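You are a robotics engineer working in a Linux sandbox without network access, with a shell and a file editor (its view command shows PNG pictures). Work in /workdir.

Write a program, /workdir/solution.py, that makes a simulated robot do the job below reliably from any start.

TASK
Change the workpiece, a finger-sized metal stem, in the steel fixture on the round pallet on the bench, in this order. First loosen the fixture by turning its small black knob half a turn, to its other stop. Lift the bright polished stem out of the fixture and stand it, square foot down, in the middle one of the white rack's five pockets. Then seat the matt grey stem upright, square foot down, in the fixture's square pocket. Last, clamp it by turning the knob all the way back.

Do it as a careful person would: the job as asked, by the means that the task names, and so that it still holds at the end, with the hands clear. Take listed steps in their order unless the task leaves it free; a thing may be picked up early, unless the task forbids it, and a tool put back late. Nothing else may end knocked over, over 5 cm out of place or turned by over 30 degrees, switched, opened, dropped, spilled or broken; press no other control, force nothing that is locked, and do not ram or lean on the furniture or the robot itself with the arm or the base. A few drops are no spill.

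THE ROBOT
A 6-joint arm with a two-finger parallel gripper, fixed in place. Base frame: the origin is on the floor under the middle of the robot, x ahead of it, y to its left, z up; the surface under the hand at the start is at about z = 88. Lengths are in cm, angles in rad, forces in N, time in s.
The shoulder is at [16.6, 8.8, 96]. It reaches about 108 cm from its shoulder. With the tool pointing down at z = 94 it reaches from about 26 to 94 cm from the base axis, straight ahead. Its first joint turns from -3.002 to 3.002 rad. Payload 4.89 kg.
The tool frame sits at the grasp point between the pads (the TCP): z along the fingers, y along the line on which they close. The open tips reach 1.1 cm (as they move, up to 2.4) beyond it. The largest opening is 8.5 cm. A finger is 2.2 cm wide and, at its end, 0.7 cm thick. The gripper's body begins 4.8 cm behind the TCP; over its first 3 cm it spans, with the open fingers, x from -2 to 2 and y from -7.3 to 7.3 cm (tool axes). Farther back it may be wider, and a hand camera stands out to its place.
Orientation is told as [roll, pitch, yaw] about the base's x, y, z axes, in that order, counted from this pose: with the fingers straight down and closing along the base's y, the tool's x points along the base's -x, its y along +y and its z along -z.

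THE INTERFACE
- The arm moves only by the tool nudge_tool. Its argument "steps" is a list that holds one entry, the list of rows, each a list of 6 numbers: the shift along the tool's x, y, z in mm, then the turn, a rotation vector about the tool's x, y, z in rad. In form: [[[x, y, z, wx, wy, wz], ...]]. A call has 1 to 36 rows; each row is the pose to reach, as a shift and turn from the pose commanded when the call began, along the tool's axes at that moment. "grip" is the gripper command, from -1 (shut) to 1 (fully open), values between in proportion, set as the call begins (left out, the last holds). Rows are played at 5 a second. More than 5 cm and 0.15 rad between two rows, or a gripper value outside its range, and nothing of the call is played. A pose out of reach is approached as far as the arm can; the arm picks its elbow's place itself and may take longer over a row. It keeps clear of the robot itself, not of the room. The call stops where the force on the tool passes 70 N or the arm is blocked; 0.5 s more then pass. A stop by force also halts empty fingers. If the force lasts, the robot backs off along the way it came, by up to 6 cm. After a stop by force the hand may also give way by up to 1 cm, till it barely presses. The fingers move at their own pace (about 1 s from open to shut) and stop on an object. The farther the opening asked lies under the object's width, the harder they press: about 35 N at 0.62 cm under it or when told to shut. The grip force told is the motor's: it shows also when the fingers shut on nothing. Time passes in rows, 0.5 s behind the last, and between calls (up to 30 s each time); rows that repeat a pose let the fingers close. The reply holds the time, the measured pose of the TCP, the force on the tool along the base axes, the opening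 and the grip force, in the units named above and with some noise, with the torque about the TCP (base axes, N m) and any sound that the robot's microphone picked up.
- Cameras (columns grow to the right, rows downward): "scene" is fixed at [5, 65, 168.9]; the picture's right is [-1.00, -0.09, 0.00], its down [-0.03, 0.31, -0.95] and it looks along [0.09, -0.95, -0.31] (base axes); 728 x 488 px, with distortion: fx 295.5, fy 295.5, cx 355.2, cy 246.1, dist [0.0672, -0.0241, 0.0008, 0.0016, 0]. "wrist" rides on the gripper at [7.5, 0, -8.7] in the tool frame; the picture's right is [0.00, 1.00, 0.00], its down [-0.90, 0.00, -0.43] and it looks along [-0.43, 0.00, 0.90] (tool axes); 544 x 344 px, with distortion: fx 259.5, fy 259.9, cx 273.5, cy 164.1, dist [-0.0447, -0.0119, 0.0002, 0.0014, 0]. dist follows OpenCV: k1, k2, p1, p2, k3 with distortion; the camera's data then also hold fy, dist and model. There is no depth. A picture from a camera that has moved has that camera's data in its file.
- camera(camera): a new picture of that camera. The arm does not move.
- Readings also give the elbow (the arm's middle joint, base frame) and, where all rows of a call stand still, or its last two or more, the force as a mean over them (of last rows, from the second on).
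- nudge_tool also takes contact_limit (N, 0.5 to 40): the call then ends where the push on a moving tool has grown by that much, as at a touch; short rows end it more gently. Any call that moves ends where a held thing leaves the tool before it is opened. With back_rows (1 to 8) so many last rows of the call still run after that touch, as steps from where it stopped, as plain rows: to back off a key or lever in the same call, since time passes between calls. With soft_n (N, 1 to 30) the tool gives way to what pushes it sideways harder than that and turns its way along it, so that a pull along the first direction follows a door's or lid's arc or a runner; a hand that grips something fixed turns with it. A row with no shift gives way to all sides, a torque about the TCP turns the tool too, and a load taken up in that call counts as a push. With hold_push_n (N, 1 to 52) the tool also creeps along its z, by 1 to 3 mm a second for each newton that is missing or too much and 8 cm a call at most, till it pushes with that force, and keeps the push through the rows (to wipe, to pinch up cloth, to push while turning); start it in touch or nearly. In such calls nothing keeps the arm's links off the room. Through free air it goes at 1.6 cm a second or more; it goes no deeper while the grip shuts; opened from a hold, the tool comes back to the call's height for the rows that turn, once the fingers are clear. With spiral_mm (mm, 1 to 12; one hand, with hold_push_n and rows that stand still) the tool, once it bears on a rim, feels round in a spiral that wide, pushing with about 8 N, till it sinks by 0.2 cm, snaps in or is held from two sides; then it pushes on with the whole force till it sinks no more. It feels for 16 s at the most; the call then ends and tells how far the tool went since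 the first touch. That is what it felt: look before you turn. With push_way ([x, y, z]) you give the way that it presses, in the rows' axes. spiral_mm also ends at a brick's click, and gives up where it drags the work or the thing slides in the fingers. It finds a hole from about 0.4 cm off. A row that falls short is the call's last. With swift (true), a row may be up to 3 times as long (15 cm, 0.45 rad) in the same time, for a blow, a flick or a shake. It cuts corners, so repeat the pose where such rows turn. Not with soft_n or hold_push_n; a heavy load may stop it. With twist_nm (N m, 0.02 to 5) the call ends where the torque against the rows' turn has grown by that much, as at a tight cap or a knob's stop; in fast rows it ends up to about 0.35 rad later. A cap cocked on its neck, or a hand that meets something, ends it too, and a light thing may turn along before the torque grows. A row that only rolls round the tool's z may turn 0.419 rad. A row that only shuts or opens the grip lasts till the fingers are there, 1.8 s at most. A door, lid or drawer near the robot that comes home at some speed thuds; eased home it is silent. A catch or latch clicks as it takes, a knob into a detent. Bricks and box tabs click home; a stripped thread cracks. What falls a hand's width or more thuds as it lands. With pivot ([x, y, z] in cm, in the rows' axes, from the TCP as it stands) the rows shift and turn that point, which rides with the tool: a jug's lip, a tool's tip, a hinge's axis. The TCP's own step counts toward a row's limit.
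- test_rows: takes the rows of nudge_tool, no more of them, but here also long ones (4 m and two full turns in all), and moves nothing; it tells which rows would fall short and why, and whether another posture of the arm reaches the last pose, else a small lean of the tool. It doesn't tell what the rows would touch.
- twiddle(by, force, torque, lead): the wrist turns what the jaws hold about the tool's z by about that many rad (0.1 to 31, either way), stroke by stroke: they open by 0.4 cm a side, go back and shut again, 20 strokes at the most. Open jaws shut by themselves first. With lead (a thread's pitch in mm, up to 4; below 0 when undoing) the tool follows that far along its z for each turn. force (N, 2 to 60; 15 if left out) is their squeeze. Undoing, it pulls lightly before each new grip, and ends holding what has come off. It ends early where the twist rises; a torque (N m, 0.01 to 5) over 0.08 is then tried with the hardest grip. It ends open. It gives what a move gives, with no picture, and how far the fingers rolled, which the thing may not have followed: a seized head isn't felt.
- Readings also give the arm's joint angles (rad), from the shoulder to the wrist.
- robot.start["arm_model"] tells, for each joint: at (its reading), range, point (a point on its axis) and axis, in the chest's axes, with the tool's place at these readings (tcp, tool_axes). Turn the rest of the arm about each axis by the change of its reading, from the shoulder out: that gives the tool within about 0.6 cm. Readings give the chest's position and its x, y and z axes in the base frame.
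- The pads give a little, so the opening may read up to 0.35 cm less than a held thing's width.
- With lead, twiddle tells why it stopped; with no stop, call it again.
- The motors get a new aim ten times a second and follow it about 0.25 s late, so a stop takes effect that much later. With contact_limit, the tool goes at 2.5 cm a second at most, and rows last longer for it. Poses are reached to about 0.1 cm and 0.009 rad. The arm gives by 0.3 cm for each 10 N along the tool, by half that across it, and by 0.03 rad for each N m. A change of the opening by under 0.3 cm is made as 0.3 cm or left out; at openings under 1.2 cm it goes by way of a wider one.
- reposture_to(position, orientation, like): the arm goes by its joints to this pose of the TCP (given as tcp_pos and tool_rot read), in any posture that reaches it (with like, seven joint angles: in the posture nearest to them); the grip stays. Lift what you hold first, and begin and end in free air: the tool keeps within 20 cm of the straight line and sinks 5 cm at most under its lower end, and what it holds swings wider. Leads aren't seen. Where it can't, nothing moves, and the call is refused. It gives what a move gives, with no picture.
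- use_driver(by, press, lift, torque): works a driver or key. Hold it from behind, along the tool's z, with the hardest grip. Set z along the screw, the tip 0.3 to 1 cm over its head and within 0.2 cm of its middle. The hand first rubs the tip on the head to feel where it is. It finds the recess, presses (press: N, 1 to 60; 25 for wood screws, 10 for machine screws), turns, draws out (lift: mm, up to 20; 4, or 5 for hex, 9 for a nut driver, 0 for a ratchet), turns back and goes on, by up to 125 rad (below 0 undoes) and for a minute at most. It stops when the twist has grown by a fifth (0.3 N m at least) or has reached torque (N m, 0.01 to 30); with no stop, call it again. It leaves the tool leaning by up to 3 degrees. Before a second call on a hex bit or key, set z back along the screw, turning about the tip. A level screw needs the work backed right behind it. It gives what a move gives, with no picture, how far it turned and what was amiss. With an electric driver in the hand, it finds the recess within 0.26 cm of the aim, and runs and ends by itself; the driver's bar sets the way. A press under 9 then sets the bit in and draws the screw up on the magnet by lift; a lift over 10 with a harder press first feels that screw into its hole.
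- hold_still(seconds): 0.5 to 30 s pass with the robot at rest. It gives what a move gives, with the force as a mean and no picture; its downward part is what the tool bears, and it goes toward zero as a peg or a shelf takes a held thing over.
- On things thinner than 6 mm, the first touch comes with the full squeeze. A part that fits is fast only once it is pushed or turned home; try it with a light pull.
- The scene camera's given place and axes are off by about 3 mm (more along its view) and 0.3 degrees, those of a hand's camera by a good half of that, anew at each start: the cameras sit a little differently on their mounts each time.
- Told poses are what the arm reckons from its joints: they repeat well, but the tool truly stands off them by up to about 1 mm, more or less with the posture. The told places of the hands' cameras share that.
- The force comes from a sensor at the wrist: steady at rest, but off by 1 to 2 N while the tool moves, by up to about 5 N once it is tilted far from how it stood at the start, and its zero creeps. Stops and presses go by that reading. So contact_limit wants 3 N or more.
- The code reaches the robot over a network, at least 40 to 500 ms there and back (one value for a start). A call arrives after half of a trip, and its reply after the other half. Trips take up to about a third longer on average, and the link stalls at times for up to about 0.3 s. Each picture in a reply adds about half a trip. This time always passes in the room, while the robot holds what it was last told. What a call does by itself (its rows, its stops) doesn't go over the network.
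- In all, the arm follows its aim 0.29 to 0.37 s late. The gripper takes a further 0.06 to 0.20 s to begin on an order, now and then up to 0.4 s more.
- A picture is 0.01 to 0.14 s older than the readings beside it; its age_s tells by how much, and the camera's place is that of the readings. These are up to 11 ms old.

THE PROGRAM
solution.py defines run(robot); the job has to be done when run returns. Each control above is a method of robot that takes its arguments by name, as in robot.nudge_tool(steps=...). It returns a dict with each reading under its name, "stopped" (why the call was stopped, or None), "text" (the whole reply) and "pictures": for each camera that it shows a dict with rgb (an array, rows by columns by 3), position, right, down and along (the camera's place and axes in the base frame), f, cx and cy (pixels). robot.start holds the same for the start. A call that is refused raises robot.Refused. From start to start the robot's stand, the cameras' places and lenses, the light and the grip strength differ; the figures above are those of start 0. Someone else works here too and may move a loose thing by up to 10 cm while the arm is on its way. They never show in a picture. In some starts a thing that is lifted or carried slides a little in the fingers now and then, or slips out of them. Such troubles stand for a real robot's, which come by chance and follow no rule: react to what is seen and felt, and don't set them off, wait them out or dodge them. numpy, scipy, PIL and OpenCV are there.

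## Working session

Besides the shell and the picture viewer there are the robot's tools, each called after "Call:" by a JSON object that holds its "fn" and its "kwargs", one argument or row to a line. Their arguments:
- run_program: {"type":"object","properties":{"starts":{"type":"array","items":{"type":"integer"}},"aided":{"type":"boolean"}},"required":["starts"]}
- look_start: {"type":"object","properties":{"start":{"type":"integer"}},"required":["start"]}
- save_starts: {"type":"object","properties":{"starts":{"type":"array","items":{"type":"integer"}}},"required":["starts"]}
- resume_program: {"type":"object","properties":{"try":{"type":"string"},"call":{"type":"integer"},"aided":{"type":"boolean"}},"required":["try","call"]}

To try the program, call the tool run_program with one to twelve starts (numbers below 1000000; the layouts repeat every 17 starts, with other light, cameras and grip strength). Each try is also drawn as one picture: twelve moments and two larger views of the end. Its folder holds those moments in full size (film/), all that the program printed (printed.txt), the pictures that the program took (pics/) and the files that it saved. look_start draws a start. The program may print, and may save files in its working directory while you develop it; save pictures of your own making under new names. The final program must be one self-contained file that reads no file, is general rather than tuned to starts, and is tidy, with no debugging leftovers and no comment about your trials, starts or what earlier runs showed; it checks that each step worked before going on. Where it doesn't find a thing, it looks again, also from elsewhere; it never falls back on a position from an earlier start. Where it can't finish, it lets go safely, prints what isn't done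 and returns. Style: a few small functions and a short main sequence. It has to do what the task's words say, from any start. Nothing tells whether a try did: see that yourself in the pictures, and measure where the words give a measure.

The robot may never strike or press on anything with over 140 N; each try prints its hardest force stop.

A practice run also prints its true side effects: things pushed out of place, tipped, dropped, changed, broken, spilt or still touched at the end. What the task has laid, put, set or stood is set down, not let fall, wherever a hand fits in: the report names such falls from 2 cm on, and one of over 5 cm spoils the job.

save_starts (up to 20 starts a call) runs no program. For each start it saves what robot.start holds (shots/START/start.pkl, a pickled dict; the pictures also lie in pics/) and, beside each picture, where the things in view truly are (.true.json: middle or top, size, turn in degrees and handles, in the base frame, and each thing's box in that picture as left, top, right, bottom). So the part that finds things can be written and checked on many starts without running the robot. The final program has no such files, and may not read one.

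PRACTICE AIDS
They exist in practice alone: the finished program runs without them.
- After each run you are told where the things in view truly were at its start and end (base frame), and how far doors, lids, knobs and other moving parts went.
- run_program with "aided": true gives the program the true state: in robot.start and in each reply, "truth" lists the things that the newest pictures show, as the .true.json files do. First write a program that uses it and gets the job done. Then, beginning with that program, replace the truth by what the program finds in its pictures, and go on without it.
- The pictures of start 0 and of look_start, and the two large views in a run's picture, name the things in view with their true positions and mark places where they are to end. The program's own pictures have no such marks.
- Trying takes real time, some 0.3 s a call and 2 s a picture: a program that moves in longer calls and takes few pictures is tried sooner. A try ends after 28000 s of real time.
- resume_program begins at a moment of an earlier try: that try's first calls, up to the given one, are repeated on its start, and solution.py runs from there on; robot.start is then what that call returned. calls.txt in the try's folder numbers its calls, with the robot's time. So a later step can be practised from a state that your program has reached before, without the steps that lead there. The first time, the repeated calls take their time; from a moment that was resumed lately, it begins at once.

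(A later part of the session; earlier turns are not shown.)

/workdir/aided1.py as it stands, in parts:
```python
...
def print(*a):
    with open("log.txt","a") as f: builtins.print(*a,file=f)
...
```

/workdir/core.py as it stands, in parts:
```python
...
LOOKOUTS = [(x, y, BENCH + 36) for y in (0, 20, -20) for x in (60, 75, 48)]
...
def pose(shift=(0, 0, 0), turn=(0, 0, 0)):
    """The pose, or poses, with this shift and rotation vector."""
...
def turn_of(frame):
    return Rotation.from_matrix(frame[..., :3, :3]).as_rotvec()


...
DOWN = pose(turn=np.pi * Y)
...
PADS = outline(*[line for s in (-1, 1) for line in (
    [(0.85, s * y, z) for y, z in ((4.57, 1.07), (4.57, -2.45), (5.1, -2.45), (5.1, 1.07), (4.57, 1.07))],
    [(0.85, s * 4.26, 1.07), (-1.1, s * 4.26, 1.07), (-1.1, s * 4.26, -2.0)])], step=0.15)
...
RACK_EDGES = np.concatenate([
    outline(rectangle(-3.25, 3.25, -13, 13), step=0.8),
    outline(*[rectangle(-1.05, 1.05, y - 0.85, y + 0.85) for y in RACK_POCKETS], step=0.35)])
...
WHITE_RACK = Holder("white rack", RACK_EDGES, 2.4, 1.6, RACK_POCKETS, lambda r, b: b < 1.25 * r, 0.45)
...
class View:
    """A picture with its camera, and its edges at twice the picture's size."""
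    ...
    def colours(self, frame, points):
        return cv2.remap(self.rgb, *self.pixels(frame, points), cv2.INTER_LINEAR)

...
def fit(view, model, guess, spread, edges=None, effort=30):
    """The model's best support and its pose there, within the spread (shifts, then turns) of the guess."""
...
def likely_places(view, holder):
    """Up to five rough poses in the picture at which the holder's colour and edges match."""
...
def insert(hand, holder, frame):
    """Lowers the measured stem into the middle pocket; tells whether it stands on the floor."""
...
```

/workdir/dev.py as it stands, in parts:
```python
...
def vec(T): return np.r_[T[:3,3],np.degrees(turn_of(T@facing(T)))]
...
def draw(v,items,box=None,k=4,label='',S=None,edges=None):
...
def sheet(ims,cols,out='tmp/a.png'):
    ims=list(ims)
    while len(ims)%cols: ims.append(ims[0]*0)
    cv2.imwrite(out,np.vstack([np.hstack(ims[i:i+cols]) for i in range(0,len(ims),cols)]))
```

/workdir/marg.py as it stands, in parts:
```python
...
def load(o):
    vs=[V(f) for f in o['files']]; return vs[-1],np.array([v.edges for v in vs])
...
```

```bash
cd /workdir; cat core.py
```

```text
"""Changes the workpiece: loosens the fixture, racks the bright stem, seats the matt stem and clamps it.

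Things are found by fitting their edges to the wrist camera's pictures.
Lengths are in cm, and poses are 4 x 4 matrices in the base frame.
"""
from collections import namedtuple
from contextlib import suppress
from itertools import product

import cv2
import numpy as np
from scipy.optimize import differential_evolution
from scipy.spatial.transform import Rotation

X, Y, Z = np.eye(3)
BENCH = 88.0
CLEAR = BENCH + 25  # at this height the hand and a held stem pass over everything on the bench
LOOKOUTS = [(x, y, BENCH + 36) for y in (0, 20, -20) for x in (60, 75, 48)]


class Failed(Exception):
    """A step could not be done."""


# ---------------------------------------------------------------- geometry

def pose(shift=(0, 0, 0), turn=(0, 0, 0)):
    """The pose, or poses, with this shift and rotation vector."""
    shift, turn = np.broadcast_arrays(np.asarray(shift, float), np.asarray(turn, float))
    result = np.zeros(shift.shape[:-1] + (4, 4))
    result[..., :3, :3] = Rotation.from_rotvec(turn.copy()).as_matrix()
    result[..., :3, 3] = shift
    result[..., 3, 3] = 1
    return result


def turn_of(frame):
    return Rotation.from_matrix(frame[..., :3, :3]).as_rotvec()


def placed(frame, points):
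    """Points given in a frame, or in each of many frames, in the base frame."""
    return np.asarray(points) @ frame[..., :3, :3].swapaxes(-1, -2) + frame[..., None, :3, 3]


def distance(a, b):
    return np.linalg.norm(a[:3, 3] - b[:3, 3])


def rectangle(x0, x1, y0, y1, z=0):
    return [(x0, y0, z), (x1, y0, z), (x1, y1, z), (x0, y1, z), (x0, y0, z)]


def ring(centre, u, v, count=12):
    angles = np.linspace(0, 2 * np.pi, count + 1)[:, None]
    return centre + np.cos(angles) * u + np.sin(angles) * v


def outline(*lines, step):
    """Cuts polylines into short pieces, each given by its two ends."""
    pieces = []
    for line in lines:
        for a, b in zip(line[:-1], line[1:]):
            ends = np.linspace(a, b, 1 + max(1, round(np.linalg.norm(np.subtract(a, b)) / step)))
            pieces += zip(ends[:-1], ends[1:])
    return np.array(pieces)


DOWN = pose(turn=np.pi * Y)
FLIP = pose(turn=np.pi * Z)


# ---------------------------------------------------------------- shapes of things

# The fully open finger pads, in the tool's frame.
PADS = outline(*[line for s in (-1, 1) for line in (
    [(0.85, s * y, z) for y, z in ((4.57, 1.07), (4.57, -2.45), (5.1, -2.45), (5.1, 1.07), (4.57, 1.07))],
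    [(0.85, s * 4.26, 1.07), (-1.1, s * 4.26, 1.07), (-1.1, s * 4.26, -2.0)])], step=0.15)

# A holder's frame lies in the mouth of its middle pocket; its other pockets are along y.
Holder = namedtuple("Holder", "name edges height depth pockets colour least_fit")
RACK_POCKETS = (0, -5, 5, -10, 10)
RACK_EDGES = np.concatenate([
    outline(rectangle(-3.25, 3.25, -13, 13), step=0.8),
    outline(*[rectangle(-1.05, 1.05, y - 0.85, y + 0.85) for y in RACK_POCKETS], step=0.35)])
KNOB = np.array([-8.62, 0, 0.38])
FIXTURE_EDGES = np.concatenate([
    outline(*[ring((x, y, -3.67), 0.72 * X, 0.72 * Y) for x in (-10.45, 1.18) for y in (-3.22, 3.57)],
            *[ring((-4.5, y, 2.1), 0.25 * X, 0.25 * Y, 8) for y in (-1.02, 1.07)],
            ring(KNOB, 1.34 * Y, 1.34 * Z, 20), rectangle(-0.37, 1.29, 0.93, 1.47),
            rectangle(-2.5, 3.3, -1.87, 2.2)[:4], rectangle(-2.5, 0.97, -0.82, 0.8)[:4], step=0.3),
    outline([(-3.65, -1.8, 1.98), (-3.65, 1.8, 1.98)], [(-7.02, -1.8, 1.9), (-7.02, 1.8, 1.9)],
            [(-9.2, -1.89, -1.13), (-7.3, -1.89, -1.13)], [(-9.2, 2.58, -2.64), (-3, 2.58, -2.64)],
            [(-9.74, -1.8, -0.88), (-9.74, 1.8, -0.88)], rectangle(1, -12.06, -4.22, 4.58, -3.7)[:4], step=0.6)])
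FIXTURE = Holder("fixture", FIXTURE_EDGES, 14.2, 1.2, (0,), lambda r, b: r >= 0, 0.25)
WHITE_RACK = Holder("white rack", RACK_EDGES, 2.4, 1.6, RACK_POCKETS, lambda r, b: b < 1.25 * r, 0.45)
BLUE_RACK = Holder("blue rack", RACK_EDGES, 2.4, 1.6, RACK_POCKETS, lambda r, b: b > 1.35 * r + 10, 0.4)

# A stem's frame lies in the underside of its foot, which is two boxes. Shaft sections: x, y, z and half sizes.
FOOT = np.array([[(-0.85, -0.66, 0), (0.85, 0.66, 0.45)], [(-0.42, -0.67, 0.45), (0.42, 0.43, 1.2)]])
SHAFT = np.array([(-0.03, -0.27, 1.9, 0.44, 0.32), (-0.19, -0.31, 2.7, 0.62, 0.5), (-0.35, -0.26, 3.7, 0.79, 0.62),
                  (-0.29, -0.17, 4.7, 0.89, 0.68), (-0.14, -0.11, 5.7, 0.83, 0.7), (0.12, -0.04, 6.7, 0.71, 0.69),
                  (0.3, 0, 7.72, 0.64, 0.65)])
ROUNDED = np.sign(ring(0, X, Y, 28)) * np.abs(ring(0, X, Y, 28)) ** 0.74
SECTIONS = SHAFT[:, None, :3] + ROUNDED * np.pad(SHAFT[:, None, 3:], ((0, 0), (0, 0), (0, 1)))
STEM_TOP = outline(SECTIONS[-1], step=0.08)
# Tilts of a stem in the fingers, and the extra support each needs: most where its top is edge-on and fits any line.
TILTS = {-0.26: 0.035, -0.13: 0.01, 0: 0, 0.13: 0.01, 0.26: 0.07}


def box_lines(corners, eye):
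    """The edges of a box that face the eye."""
    facing = np.array([eye < corners[0], eye > corners[1]])
    for b, c in ((0, 1), (1, 2), (2, 0)):
        for i, j in np.ndindex(2, 2):
            if facing[i, b] or facing[j, c]:
                line = corners.copy()
                line[:, [b, c]] = corners[i, b], corners[j, c]
                yield line


def stem_edges(view, stem, sections=len(SHAFT)):
    """A stem's foot, top face and the sides of its lowest sections, as the camera sees them."""
    eye = (np.linalg.inv(stem) @ view.camera)[:3, 3]
    across = np.einsum("hkd,hd->hk", SECTIONS, np.cross(Z, SHAFT[:, :3] - eye))
    sides = [SECTIONS[np.arange(sections), pick(across[:sections], 1)] for pick in (np.argmin, np.argmax)]
    return np.concatenate([outline(*box_lines(FOOT[0], eye), *box_lines(FOOT[1], eye), *sides, step=0.16), STEM_TOP])


# ---------------------------------------------------------------- seeing

def edge_map(rgb):
    """Edge strength relative to the surroundings (0 to 1), as a vector at twice the edge normal's angle."""
    gx, gy = (cv2.Sobel(rgb, cv2.CV_32F, *order) for order in ((1, 0), (0, 1)))
    vector = np.dstack([(gx * gx - gy * gy).sum(2), (2 * gx * gy).sum(2)])
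    power = np.linalg.norm(vector, axis=2)
    peak = cv2.GaussianBlur(cv2.dilate(power, np.ones((7, 7))), (0, 0), 1.5)
    return vector / (peak + 6 * np.median(power) + 1)[..., None]


class View:
    """A picture with its camera, and its edges at twice the picture's size."""

    def __init__(self, picture, mount):
        self.rgb = cv2.GaussianBlur(picture["rgb"].astype(np.float32), (0, 0), 0.6)
        self.edges = edge_map(cv2.resize(self.rgb, None, fx=2, fy=2, interpolation=cv2.INTER_CUBIC))
        self.lens = np.float32([picture["f"], picture["fy"], picture["cx"], picture["cy"], *picture["dist"][:4]])
        told = np.transpose([picture[key] for key in ("right", "down", "along", "position")])
        self.camera = np.vstack([told, (0, 0, 0, 1)]) @ mount

    def pixels(self, frame, points):
        fx, fy, cx, cy, k1, k2, p1, p2 = self.lens
        local = placed(np.linalg.inv(self.camera) @ frame, points).astype(np.float32)
        x, y = (np.clip(local[..., i] / np.maximum(local[..., 2], 1), -1.3, 1.3) for i in (0, 1))
        r2 = x * x + y * y
        scale = 1 + r2 * (k1 + r2 * k2) + 2 * (p1 * y + p2 * x)
        return np.atleast_2d(fx * (x * scale + p2 * r2) + cx, fy * (y * scale + p1 * r2) + cy)

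    def colours(self, frame, points):
        return cv2.remap(self.rgb, *self.pixels(frame, points), cv2.INTER_LINEAR)

    def support(self, frames, model, edges=None):
        """How well the model lies on the edges (0 to 1), for each of the frames."""
        (u0, v0), (u1, v1) = (self.pixels(frames, model[:, end]) for end in (0, 1))
        found = cv2.remap(self.edges if edges is None else edges, u0 + u1 + 0.5, v0 + v1 + 0.5, cv2.INTER_LINEAR)
        du, dv = u1 - u0, v1 - v0
        along = (found[..., 0] * (dv * dv - du * du) - found[..., 1] * 2 * du * dv) / (du * du + dv * dv + 1e-6)
        return np.maximum(along, 0).mean(1)

    def level_grid(self, height):
        """Points at this height, evenly spread over the picture."""
        fx, fy, cx, cy = self.lens[:4]
        v, u = np.mgrid[:self.rgb.shape[0]:4, :self.rgb.shape[1]:4].reshape(2, -1)
        rays = np.c_[(u - cx) / fx, (v - cy) / fy, np.ones(len(u))] @ self.camera[:3, :3].T
        rays = rays[rays[:, 2] < -0.3]
        return self.camera[:3, 3] + rays * (height - self.camera[2, 3]) / rays[:, 2:]


def fit(view, model, guess, spread, edges=None, effort=30):
    """The model's best support and its pose there, within the spread (shifts, then turns) of the guess."""
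    free = np.diag(spread)[np.nonzero(spread)]
    middle = model.mean((0, 1))

    def frames(steps):
        change = steps.T @ free
        return guess @ pose(middle + change[..., :3], change[..., 3:]) @ pose(-middle)

    best = differential_evolution(
        lambda steps: 0.005 * (steps ** 2).sum(0) - view.support(frames(steps), model, edges), [(-1, 1)] * len(free),
        strategy="randtobest1bin", popsize=effort, maxiter=150, tol=0.002, recombination=0.9, seed=0, polish=False,
        vectorized=True, updating="deferred")
    return -best.fun, frames(best.x)


def best_of(fits, least):
    """The pose of the best of these fits, or None if that is too poor."""
    score, frame = max(fits, key=lambda found: found[0], default=(0, None))
    return frame if score > least else None


def likely_places(view, holder):
    """Up to five rough poses in the picture at which the holder's colour and edges match."""
    spots = view.level_grid(BENCH + holder.height)
    patches = [(x, y, 0) for x in (-2, 0, 2) for y in (-2.5, 2.5)]
    red, _, blue = np.median(view.colours(pose(spots), patches), 1).T
    spots = spots[holder.colour(red, blue)]
    if len(spots):
        blurred = cv2.GaussianBlur(view.edges, (0, 0), 3.5)
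        frames = np.array([pose(spots, turn * Z) for turn in np.linspace(-0.5, 0.5, 21)])
        scores = np.array([view.support(row, holder.edges[::3], blurred) for row in frames])
        frames = frames.reshape(-1, 4, 4)[np.argsort(-scores.ravel())[:2000]]
        frames = frames[np.argsort(-view.support(frames, holder.edges, blurred))]
        for _ in range(5):
            yield from frames[:1]
            frames = frames[np.linalg.norm(frames[:, :3, 3] - frames[:1, :3, 3], axis=1) > 1.2]


def search(view, holder, *expected):
    """The holder's pose, where it is expected or anywhere else in the picture, or None."""
    return best_of([fit(view, holder.edges, guess, (0.9, 0.9, 0.9, 0, 0, 0.08))
                    for guess in (*expected, *likely_places(view, holder))], holder.least_fit)


def standing_stem(view, holder, frame, pockets):
    """The pose of a stem that stands on the floor of one of these pockets, or None."""
    guesses = [frame @ pose((0, y, -holder.depth)) @ flip for y in pockets for flip in (pose(), FLIP)]
    return best_of([fit(view, stem_edges(view, guess), guess, (0.25, 0.25, 0.1, 0, 0, 0.1), effort=15)
                    for guess in guesses], 0.26)


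def mark_angle(view, fixture):
    """The angle of the knob's white mark, anticlockwise from straight down."""
    face = np.mgrid[-1.1:1.11:0.04, -1.1:1.11:0.04].reshape(2, -1).T
    face = face[np.hypot(*face.T) < 1.1]
    grey = view.colours(fixture @ pose(KNOB), np.insert(face, 0, -0.47, axis=1))[0].min(1)
    weight = np.maximum(grey - (np.median(grey) + grey.max()) / 2, 1e-6)
    along = np.linalg.eigh(np.cov(face.T, aweights=weight))[1][:, 1]
    return np.arctan2(*-along * np.sign(weight @ face @ along))


# ---------------------------------------------------------------- moving

class Hand:
    """The gripper with its camera."""

    def __init__(self, robot):
        self.robot, self.reply = robot, robot.start
        self.aim = self.tool  # the pose last commanded
        self.mount = pose()  # how the camera really sits, relative to its told place
        self.taken = self.held = None  # a stem's pose in the tool's frame: when it was gripped, and now

    @property
    def tool(self):
        return pose(self.reply["tcp_pos"], Rotation.from_euler("xyz", self.reply["tool_rot"]).as_rotvec()) @ DOWN

    @property
    def stem(self):
        return self.tool @ self.held

    def look(self):
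        return View(self.robot.camera(camera="wrist")["pictures"]["wrist"], self.mount)

    def play(self, poses, width=None, **limits):
        """Goes through the poses; tells whether nothing stopped it."""
        steps = np.linalg.inv(self.aim) @ poses
        rows = np.c_[10 * steps[:, :3, 3], turn_of(steps)]
        grip = {} if width is None else {"grip": width / 4.25 - 1}
        self.reply = self.robot.nudge_tool(steps=[rows.tolist()], **grip, **limits)
        self.aim = self.tool if self.reply["stopped"] else poses[-1]
        if self.held is not None and self.reply["gripper_width"] < 0.7:
            self.held = None
            raise Failed("the stem slipped out of the fingers")
        return not self.reply["stopped"]

    def grip(self, width):
        self.play([self.aim] * 3, width)
        return self.reply["gripper_width"]

    def let_go(self):
        self.held = None
        self.grip(3.5)

    def move(self, goal, step=3.0, **options):
        start = self.aim = self.tool
        shift, turn = goal[:3, 3] - start[:3, 3], turn_of(goal @ np.linalg.inv(start))
        count = min(34, int(max(np.linalg.norm(shift) / step, np.linalg.norm(turn) / 0.12)) + 1)
        share = np.minimum(np.arange(1, count + 2) / count, 1)[:, None]
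        return self.play(pose(start[:3, 3] + share * shift, share * turn) @ pose(-start[:3, 3]) @ start, **options)

    def bring(self, stem, step=0.5):
        """Moves the held stem to this pose, unless it touches something."""
        return self.move(stem @ np.linalg.inv(self.held), step, contact_limit=3.5)

    def rise(self):
        if self.tool[2, 3] < CLEAR - 0.5:
            self.move(pose((CLEAR - self.tool[2, 3]) * Z) @ self.tool, 2)

    def travel(self, goal, width=None):
        """Goes up, across and carefully down to the goal."""
        self.rise()
        self.move(pose(max(CLEAR - goal[2, 3], 0) * Z) @ goal, width=width)
        if goal[2, 3] < CLEAR and not self.move(goal, 1, contact_limit=6):
            raise Failed("something is in the hand's way")


def calibrate(hand):
    """Corrects the camera's told place by where it sees the open fingers."""
    views = []
    for place in LOOKOUTS[:2]:
        hand.travel(pose(place) @ DOWN, width=8.5)
        views.append(hand.look())
    view, edges = views[-1], np.mean([view.edges for view in views], 0)
    seen = best_of([fit(view, PADS, hand.tool, (0.6, 0.6, 1, 0, 0, 0.01), edges, effort=50)], 0.4)
    if seen is not None:
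        hand.mount = np.linalg.inv(view.camera) @ hand.tool @ np.linalg.inv(seen) @ view.camera


def survey(hand, holder):
    """Looks over the bench from one place after another until it sees the holder."""
    for place in sorted(LOOKOUTS, key=lambda place: distance(pose(place), hand.tool)):
        hand.travel(pose(place) @ DOWN)
        frame = search(hand.look(), holder)
        if frame is not None:
            return frame
    raise Failed(f"the {holder.name} is nowhere to be seen")


def approach(hand, holder, frame, station, width=None):
    """Takes the tool to a station, given in the holder's frame, and follows the holder if it has been moved."""
    for _ in range(4):
        hand.travel(frame @ station, width)
        view = hand.look()
        found = search(view, holder, frame)
        if found is not None and distance(found, frame) < 1:
            return view, found
        frame = survey(hand, holder) if found is None else found
    raise Failed(f"the {holder.name} is not where it was seen")


# ---------------------------------------------------------------- the knob

def read_knob(hand, fixture):
    view, fixture = approach(hand, FIXTURE, fixture, pose(KNOB + (-3, 0, 4.5), -0.7 * Y) @ DOWN, width=8.5)
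    return fixture, mark_angle(view, fixture)


def stroke_knob(hand, fixture, angle):
    """Turns the knob anticlockwise by the angle, in strokes from above; the last is light and slips at the stop."""
    def swung(turns):
        return fixture @ pose(KNOB, np.multiply.outer(turns, -X)) @ pose(1.9 * Z) @ DOWN

    strokes = int(abs(angle) / 0.7) + 1
    arc = np.r_[np.linspace(-0.5, 0.5, 11), 0.5] * angle / strokes
    hand.travel(swung(0), width=3.5)
    hand.play(swung(np.minimum(arc[5:] / arc[-1], 1) * arc[0]))
    for left in reversed(range(strokes)):
        if not 2.3 < hand.grip(2.1 if left else 2.4) < 3:
            raise Failed("the fingers missed the knob")
        if hand.reply["grasp_force"] < 12:
            hand.grip(2.0)
        turned = hand.play(swung(arc), twist_nm=0.6)
        hand.grip(3.5)
        if not (turned and left):
            break
        hand.play(swung(-arc))
    hand.move(swung(0))


def turn_knob(hand, fixture, goal, way):
    """Turns the knob, the given way round, until its mark is at the goal."""
    for rounds_left in reversed(range(6)):
        fixture, angle = read_knob(hand, fixture)
        left = (way * (goal - angle) + np.pi / 2) % (2 * np.pi) - np.pi / 2
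        if left < 0.04:
            return fixture
        if rounds_left:
            stroke_knob(hand, fixture, way * (left + 0.15))
    raise Failed(f"the knob is {np.degrees(left):.0f} degrees short of its stop")


# ---------------------------------------------------------------- the stems

def facing(stem):
    """The half turn, or none, that makes a stem's x point away from the robot."""
    return FLIP if stem[0, 0] < 0 else pose()


def grip_pose(stem):
    """The tool's pose with the pads flat on the shaft's slanted sides, leaning so that the camera sees the foot."""
    return stem @ pose((-0.1, -0.5, 0), -0.065 * X) @ pose(5.8 * Z) @ facing(stem) @ pose(turn=-0.26 * Y) @ DOWN


def find_stem(hand, holder, frame, pockets):
    """Looks from above, and if need be from either side, for a stem that stands in one of these pockets."""
    for y in (*pockets, 2, -2):
        station = pose((0, y, 11.8 - holder.depth), -0.26 * Y) @ DOWN
        view, frame = approach(hand, holder, frame, station, width=3.5)
        stem = standing_stem(view, holder, frame, [pocket for pocket in pockets if abs(pocket - y) < 3])
        if stem is not None:
            return frame, stem
    raise Failed(f"no stem is seen standing in the {holder.name}")


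def pick(hand, holder, frame):
    """Lifts the stem out of the holder."""
    for _ in range(3):
        frame, stem = find_stem(hand, holder, frame, holder.pockets)
        hand.move(pose(3 * Z) @ grip_pose(stem), 1, contact_limit=4)
        if hand.move(grip_pose(stem), 0.5, contact_limit=4) and 1.0 < hand.grip(0) < 1.7:
            hand.taken = hand.held = np.linalg.inv(hand.tool) @ stem
            if hand.move(pose(3 * Z) @ hand.tool, 0.4, contact_limit=10):
                return
        hand.let_go()
    raise Failed(f"no stem could be taken from the {holder.name}")


def measure_held(hand, frame):
    """Finds how far the stem has slid and tilted in the fingers, from pictures with different backgrounds."""
    views, fits = [], []
    for x, y in ((-2.5, 2.5), (-1.7, -2.5), (-0.9, 0)):
        hand.bring(frame @ pose((x, y, 4.5)) @ facing(hand.stem), 1)
        views.append(hand.look())
    view, edges = views[-1], np.median([view.edges for view in views], 0)
    for (tilt, doubt), drop in product(TILTS.items(), (0, 0.6, 1.2, 1.8)):
        guess = hand.tool @ pose(turn=tilt * Y) @ hand.taken @ pose(-drop * Z)
        score, stem = fit(view, stem_edges(view, guess, 3), guess, (0.9, 0.3, 0.6, 0.06, 0.11, 0.15), edges)
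        fits.append((score - doubt, stem))
    stem = best_of(fits, 0.25)
    if stem is not None:
        hand.held = np.linalg.inv(hand.tool) @ stem
    return stem is not None


def has_slid(hand, view):
    """Whether the stem's top has moved since it was measured in the fingers."""
    score, stem = fit(view, STEM_TOP, hand.stem, (0, 0.2, 1.5, 0, 0, 0))
    return score < 0.2 or distance(stem, hand.stem) > 0.25


def insert(hand, holder, frame):
    """Lowers the measured stem into the middle pocket; tells whether it stands on the floor."""
    error = np.zeros(3)  # from where the foot was seen to where it is felt
    for offset in ((0, 0), (0.05, 0), (0.05, -0.08), (0.05, 0.08), (0.15, 0), (-0.1, 0)):
        hand.bring(frame @ pose((*offset, 1.0)) @ facing(hand.stem))
        view = hand.look()
        frame = best_of([fit(view, holder.edges, frame, (0.6, 0.6, 0.3, 0, 0, 0.05))], holder.least_fit)
        if frame is None or has_slid(hand, view):
            return False
        mouth = pose(-error) @ frame @ pose((*offset, 0)) @ facing(hand.stem)
        hand.bring(mouth @ pose(0.5 * Z), 0.2)
        if distance(hand.stem, mouth @ pose(0.5 * Z)) > 0.3:
            return False
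        hand.bring(mouth @ pose(-(holder.depth + 0.5) * Z), 0.1)
        view = hand.look()
        height, slid = hand.stem[2, 3] - mouth[2, 3], has_slid(hand, view)
        if not slid and abs(height + holder.depth) < 0.35:
            return True
        if abs(height) < 0.5:
            # The foot rests on the rim, which tells how far along its line of sight it really is.
            sight = hand.stem[:3, 3] - view.camera[:3, 3]
            error -= height * sight / sight[2]
        hand.move(pose((1.2 - min(height, 0)) * Z) @ hand.tool, 0.4)
        if slid or height > 0.5:
            break
    return False


def seat(hand, holder, frame):
    """Stands the held stem in the holder's middle pocket and lets go."""
    for _ in range(4):
        _, frame = approach(hand, holder, frame, pose(6 * Z) @ facing(hand.stem) @ np.linalg.inv(hand.held))
        if measure_held(hand, frame) and insert(hand, holder, frame):
            hand.let_go()
            return find_stem(hand, holder, frame, [0])[0]
    raise Failed(f"the stem does not go into the {holder.name}")


def transfer(hand, source, source_frame, target, target_frame):
    """Takes the stem from one holder to the other. It is put back for a fresh grip, or looked for if it has slipped."""
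    for _ in range(3):
        try:
            pick(hand, source, source_frame)
            return seat(hand, target, target_frame)
        except Failed as trouble:
            print(f"Setback: {trouble}.")
        if hand.held is not None:
            seat(hand, source, source_frame)
        else:
            with suppress(Failed):
                return find_stem(hand, target, target_frame, [0])[0]
    raise Failed(f"the stem could not be brought from the {source.name} to the {target.name}")


def set_aside(hand):
    """Stands the held stem on the white rack's top, between two pockets, or failing that on what is below it."""
    with suppress(Failed):
        hand.travel(survey(hand, WHITE_RACK) @ pose((0, 2.5, 4)) @ facing(hand.stem) @ np.linalg.inv(hand.held))
    with suppress(Failed):
        hand.move(pose((BENCH - hand.tool[2, 3]) * Z) @ hand.tool, 0.3, contact_limit=3.5)


def run(robot):
    hand = Hand(robot)
    to_do = ["loosen the fixture", "stand the bright stem in the white rack", "seat the matt stem", "clamp the fixture"]
    try:
        calibrate(hand)
        fixture, clamped = read_knob(hand, survey(hand, FIXTURE))
        fixture = turn_knob(hand, fixture, clamped + np.pi, way=1)
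        to_do.pop(0)
        transfer(hand, FIXTURE, fixture, WHITE_RACK, survey(hand, WHITE_RACK))
        to_do.pop(0)
        fixture = transfer(hand, BLUE_RACK, survey(hand, BLUE_RACK), FIXTURE, fixture)
        to_do.pop(0)
        fixture = turn_knob(hand, fixture, clamped, way=-1)
        find_stem(hand, FIXTURE, fixture, [0])
        print("Done: the workpiece is changed.")
    except (Failed, robot.Refused) as trouble:
        print(f"Stopped, since {trouble}. Not done: {'; '.join(to_do)}.")
        if hand.held is not None:
            set_aside(hand)
        hand.let_go()
    hand.travel(pose(LOOKOUTS[0]) @ DOWN)
```

```bash
cd /workdir; ls runs/025_start54204/ runs/025_start54204/pics; cat runs/025_start54204/printed.txt; cat dev.py
```

```text
runs/025_start54204/:
calls.txt
film
film.png
pics
printed.txt
solution.py

runs/025_start54204/pics:
000_scene.json
000_scene.png
000_wrist.json
000_wrist.png
002_wrist.json
002_wrist.png
005_wrist.json
005_wrist.png
007_wrist.json
007_wrist.png
011_wrist.json
011_wrist.png
016_wrist.json
016_wrist.png
059_wrist.json
059_wrist.png
063_wrist.json
063_wrist.png
065_wrist.json
065_wrist.png
068_wrist.json
068_wrist.png
070_wrist.json
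070_wrist.png
073_wrist.json
073_wrist.png
075_wrist.json
075_wrist.png
078_wrist.json
078_wrist.png
080_wrist.json
080_wrist.png
083_wrist.json
083_wrist.png
Stopped, since the white rack is nowhere to be seen. Not done: stand the bright stem in the white rack; seat the matt stem; clamp the fixture.
from core import *
import pickle,glob,os
np.set_printoptions(precision=2,suppress=True,linewidth=170)
def rd(f): return pickle.load(open(f,'rb'))
def toolof(d): return pose(d['tcp_pos'],Rotation.from_euler('xyz',d['tool_rot']).as_rotvec())@DOWN
def truth(d): return {t['name']:t for t in d.get('truth',[])}
def vec(T): return np.r_[T[:3,3],np.degrees(turn_of(T@facing(T)))]
def V(f): d=rd(f); return View(d['pictures']['wrist'],d['mount'])
MOUNT=pickle.load(open('tmp/mounts.pkl','rb'))
def vw(s,n): return View(rd(f'runs/008_start{s}/{n}.pkl')['pictures']['wrist'],MOUNT[s])
def y0of(s): return truth(rd(f'runs/008_start{s}/o.pkl'))['raw rack']['centre'][1]
def each(v,T,m,edges=None): return np.array([v.support(T[None],m[i:i+1],edges)[0] for i in range(len(m))])
def draw(v,items,box=None,k=4,label='',S=None,edges=None):
    if box is None:
        uv=np.concatenate([np.concatenate(v.pixels(T,m.reshape(-1,3))).T for T,m in items]); box=(*np.maximum(uv.min(0)-12,0).astype(int),*np.minimum(uv.max(0)+12,[544,344]).astype(int))
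    x0,y0,x1,y1=box
    if S: k=min(S[0]/(x1-x0),S[1]/(y1-y0))
    im=cv2.resize(v.rgb[y0:y1,x0:x1,::-1].clip(0,255).astype('uint8'),None,fx=k,fy=k,interpolation=cv2.INTER_CUBIC)
    for T,m in items:
        u,w=v.pixels(T,m.mean(1)); s=each(v,T,m,edges)
        for a,b,c in zip(u[0],w[0],s): cv2.circle(im,(int(((a-x0+.5)*k-.5)*8),int(((b-y0+.5)*k-.5)*8)),10,(0,255,0) if c>0.4 else (0,0,255),-1,cv2.LINE_AA,3)
    if S: im=cv2.copyMakeBorder(im,0,max(0,S[1]-im.shape[0]),0,max(0,S[0]-im.shape[1]),0)[:S[1],:S[0]]
    cv2.putText(im,label,(4,14),0,0.5,(0,255,255),1); return im
def sheet(ims,cols,out='tmp/a.png'):
    ims=list(ims)
    while len(ims)%cols: ims.append(ims[0]*0)
    cv2.imwrite(out,np.vstack([np.hstack(ims[i:i+cols]) for i in range(0,len(ims),cols)]))
```

```bash
cd /workdir; cat > tmp/s1.py <<'E'
import cv2,numpy as np,json,glob
fs=sorted(glob.glob('runs/025_start54204/pics/*_wrist.png'))
fs=[fs[1],fs[2]]+fs[-10:]
ims=[]
for f in fs:
    im=cv2.imread(f); cv2.putText(im,f[-13:],(4,14),0,0.5,(0,255,255),1); ims.append(im)
cv2.imwrite('tmp/a.png',np.vstack([np.hstack(ims[i:i+3]) for i in range(0,12,3)]))
print(open(fs[-1][:-3]+'json').read())
E
python tmp/s1.py; ls runs | wc -l; ls shots
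```

```text
{"position": [40.36, -20.16, 132.68], "right": [-0.0001, 1.0, -0.0003], "down": [0.9026, 0.0002, 0.4305], "along": [0.4305, -0.0002, -0.9026], "f": 259.5, "cx": 273.5, "cy": 164.1, "fy": 259.9, "dist": [-0.0447, -0.0119, 0.0002, 0.0014, 0], "model": "radial", "age_s": 0.036}
122
0
1
10
11
12
13
14
15
16
2
3
4
5
6
7
8
9
```

View /workdir/tmp/a.png

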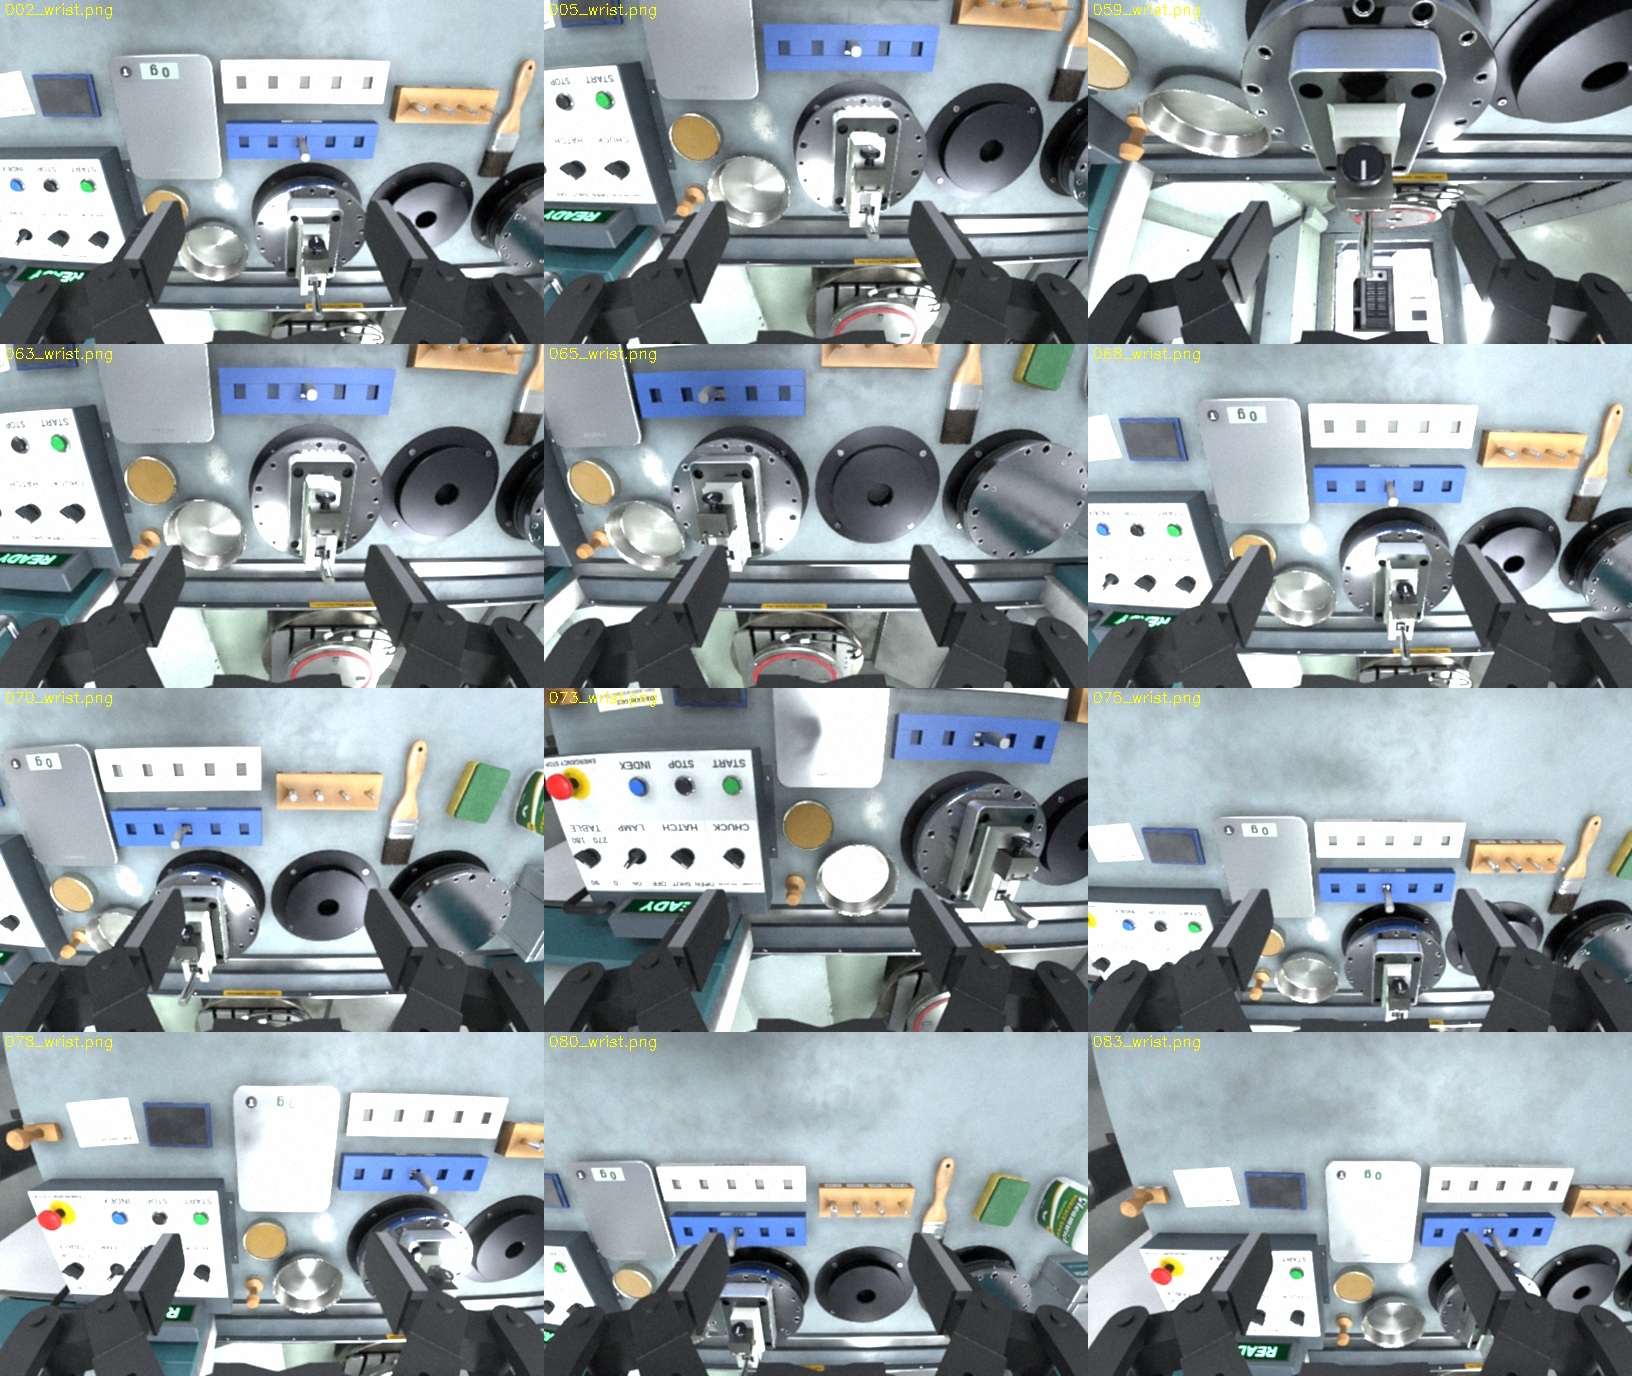

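```bash
cd /workdir; cat runs/025_start54204/calls.txt | cut -c1-200 | sed -n '1,12p;56,90p'; cat > tmp/s2.py <<'E'
import sys; sys.path.insert(0,'.')
from dev import *
import json,time
from PIL import Image
def pic(f):
    d=json.load(open(f[:-3]+'json')); d['rgb']=np.array(Image.open(f).convert('RGB')); return d
run='runs/025_start54204/pics/'
vs=[View(pic(run+f'{n}_wrist.png'),pose()) for n in ('002','005')]
tool=pose(LOOKOUTS[1])@DOWN
edges=np.mean([v.edges for v in vs],0)
sc,seen=fit(vs[1],PADS,tool,(0.6,0.6,1,0,0,0.01),edges,effort=50)
mount=np.linalg.inv(vs[1].camera)@tool@np.linalg.inv(seen)@vs[1].camera
print(sc,mount[:3,3],turn_of(mount))
for n in ('002','068','070','075','078','080','083'):
    v=View(pic(run+f'{n}_wrist.png'),mount)
    T=pose((58.5,5,90.4))
    s,F=fit(v,RACK_EDGES,T,(0.9,0.9,0.9,0,0,0.08))
    print(n,round(s,2),vec(F), v.colours(T,[(x,y,0) for x in (-2,0,2) for y in (-2.5,2.5)])[0].mean(0))
    for g in likely_places(v,WHITE_RACK):
        s,F=fit(v,RACK_EDGES,g,(0.9,0.9,0.9,0,0,0.08)); print('    ',vec(g),round(s,2),vec(F))
E
python tmp/s2.py
```

```text
1 3.1 s nudge_tool
2 3.5 s camera
3 6.2 s nudge_tool
4 6.6 s camera
5 8.4 s nudge_tool
6 8.9 s camera
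7 14.2 s nudge_tool
8 17.9 s nudge_tool
9 18.3 s camera
10 22.6 s nudge_tool
11 24.0 s nudge_tool
12 27.6 s nudge_tool
56 146.3 s nudge_tool
57 146.8 s camera
58 152.6 s nudge_tool
59 153.1 s camera
60 158.8 s nudge_tool
61 159.2 s camera
62 163.4 s nudge_tool
63 166.2 s nudge_tool
0.6745996916760743 [0.14 0.17 0.01] [ 0. -0.  0.]
002 0.47 [58.41  4.89 90.84  0.    0.   -0.27] [254.39 254.63 254.53]
     [58.31  4.85 90.4   0.    0.    0.  ] 0.47 [58.4   4.89 90.85  0.    0.   -0.33]
     [109.16  13.92  90.4    0.     0.     5.73] 0.25 [109.47  14.08  90.7    0.     0.     1.15]
     [110.6   14.05  90.4    0.     0.     0.  ] 0.3 [110.3   14.21  90.05   0.     0.    -0.25]
     [112.06  14.19  90.4    0.     0.    11.46] 0.23 [111.93  14.32  90.45   0.     0.    11.53]
     [110.6   16.    90.4    0.     0.     2.86] 0.28 [110.75  15.99  89.77   0.     0.    -0.11]
068 0.41 [58.41  4.9  91.11  0.    0.   -0.32] [254.42 254.37 254.31]
     [113.21  13.4   90.4    0.     0.     8.59] 0.22 [113.42  12.94  90.96   0.     0.    13.17]
     [110.28  14.11  90.4    0.     0.     0.  ] 0.29 [110.39  14.1   90.05   0.     0.     0.04]
     [108.86  13.98  90.4    0.     0.     5.73] 0.25 [109.44  14.    90.75   0.     0.     1.15]
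     [111.73  14.25  90.4    0.     0.     0.  ] 0.28 [111.16  14.23  89.51   0.     0.     0.07]
     [114.72  13.53  90.4    0.     0.     2.86] 0.31 [113.88  12.91  90.66   0.     0.     0.02]
070 0.46 [58.28  5.04 91.06  0.    0.   -0.5 ] [254.53 254.44 254.11]
     [101.37  21.32  90.4    0.     0.     0.  ] 0.36 [100.86  21.65  91.11   0.     0.     0.12]
     [101.38  23.15  90.4    0.     0.     0.  ] 0.36 [100.88  22.64  91.09   0.     0.     0.14]
     [101.38  25.89  90.4    0.     0.     0.  ] 0.36 [100.91  25.96  91.08   0.     0.    -0.02]
     [101.38  27.72  90.4    0.     0.     0.  ] 0.36 [100.9   27.57  91.08   0.     0.    -0.06]
     [106.71  32.75  90.4    0.     0.    -2.86] 0.26 [106.83  32.37  89.85   0.     0.    -0.62]
075 0.37 [58.62  4.68 90.46  0.    0.   -0.14] [254.48 253.93 254.34]
     [107.74  20.12  90.4    0.     0.     0.  ] 0.28 [107.2   20.74  89.98   0.     0.     0.91]
     [106.12  19.91  90.4    0.     0.    -2.86] 0.28 [105.54  19.72  91.08   0.     0.     0.47]
     [107.75  24.25  90.4    0.     0.    -5.73] 0.24 [107.32  24.15  90.42   0.     0.    -5.78]
     [109.39  19.29  90.4    0.     0.    -5.73] 0.23 [109.56  19.11  90.6    0.     0.    -1.18]
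     [107.75  22.19  90.4    0.     0.     0.  ] 0.28 [107.55  23.08  89.74   0.     0.     0.89]
078 0.4 [58.56  4.6  90.85  0.    0.   -0.21] [253.92 253.85 254.08]
     [106.37  -8.23  90.4    0.     0.     0.  ] 0.25 [106.37  -8.75  90.2    0.     0.    -0.5 ]
     [106.36 -10.12  90.4    0.     0.     0.  ] 0.25 [106.58 -10.4   90.02   0.     0.    -0.6 ]
     [106.37  -6.34  90.4    0.     0.     0.  ] 0.25 [106.41  -5.96  90.19   0.     0.    -0.55]
     [102.37 -10.39  90.4    0.     0.    -2.86] 0.33 [101.55 -10.21  90.59   0.     0.    -0.24]
     [106.38  -4.44  90.4    0.     0.     0.  ] 0.25 [106.53  -4.25  90.12   0.     0.    -0.64]
080 0.41 [58.03  5.02 91.06  0.    0.   -0.19] [253.78 253.69 254.2 ]
     [101.39  27.52  90.4    0.     0.     0.  ] 0.27 [101.77  27.39  90.5    0.     0.    -2.65]
     [101.4  29.5  90.4   0.    0.    0. ] 0.26 [101.71  29.56  90.6    0.     0.    -3.15]
     [101.39  25.54  90.4    0.     0.     0.  ] 0.27 [101.54  25.11  90.67   0.     0.    -2.97]
     [101.38  22.57  90.4    0.     0.     0.  ] 0.26 [101.21  22.53  90.39   0.     0.     4.25]
     [101.41  32.47  90.4    0.     0.     0.  ] 0.25 [102.29  32.04  90.26   0.     0.    -2.25]
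083 0.41 [58.35  4.59 90.73  0.    0.   -0.35] [253.79 253.85 253.96]
     [107.64   0.04  90.4    0.     0.    -8.59] 0.22 [106.88   0.26  90.4    0.     0.    -4.75]
     [109.3    0.25  90.4    0.     0.   -11.46] 0.21 [108.89   0.75  89.78   0.     0.   -10.99]
     [106.01  -5.28  90.4    0.     0.     8.59] 0.22 [106.    -5.37  90.72   0.     0.     4.02]
     [106.02  -0.16  90.4    0.     0.   -20.05] 0.21 [105.83  -0.03  90.51   0.     0.   -21.75]
     [107.65   2.11  90.4    0.     0.    -8.59] 0.2 [107.82   2.36  90.53   0.     0.   -11.72]
```

```bash
cd /workdir; cat >> tmp/s2.py <<'E'
E
cat > tmp/s3.py <<'E'
import sys; sys.path.insert(0,'.')
from dev import *
import json,time
from PIL import Image
def pic(f):
    d=json.load(open(f[:-3]+'json')); d['rgb']=np.array(Image.open(f).convert('RGB')); return d
def mountof(run):
    fs=sorted(glob.glob(run+'/pics/*_wrist.png'))[1:3]
    vs=[View(pic(f),pose()) for f in fs]
    tool=pose(LOOKOUTS[1])@DOWN
    edges=np.mean([v.edges for v in vs],0)
    sc,seen=fit(vs[1],PADS,tool,(0.6,0.6,1,0,0,0.01),edges,effort=50)
    return np.linalg.inv(vs[1].camera)@tool@np.linalg.inv(seen)@vs[1].camera
if __name__=='__main__':
    run='runs/025_start54204'; mount=mountof(run); ims=[]
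    for n in ('002','068','075'):
        v=View(pic(run+f'/pics/{n}_wrist.png'),mount)
        for T in (pose((58.5,5,90.4)),pose((68.5,5,90.4))):
            s,F=fit(v,RACK_EDGES,T,(0.9,0.9,0.9,0,0,0.08))
            ims.append(draw(v,[(F,RACK_EDGES)],S=(900,330),label=f'{n} {s:.2f} {vec(F)}'))
    sheet(ims,2)
E
python tmp/s3.py
```

```text
(no output)
```

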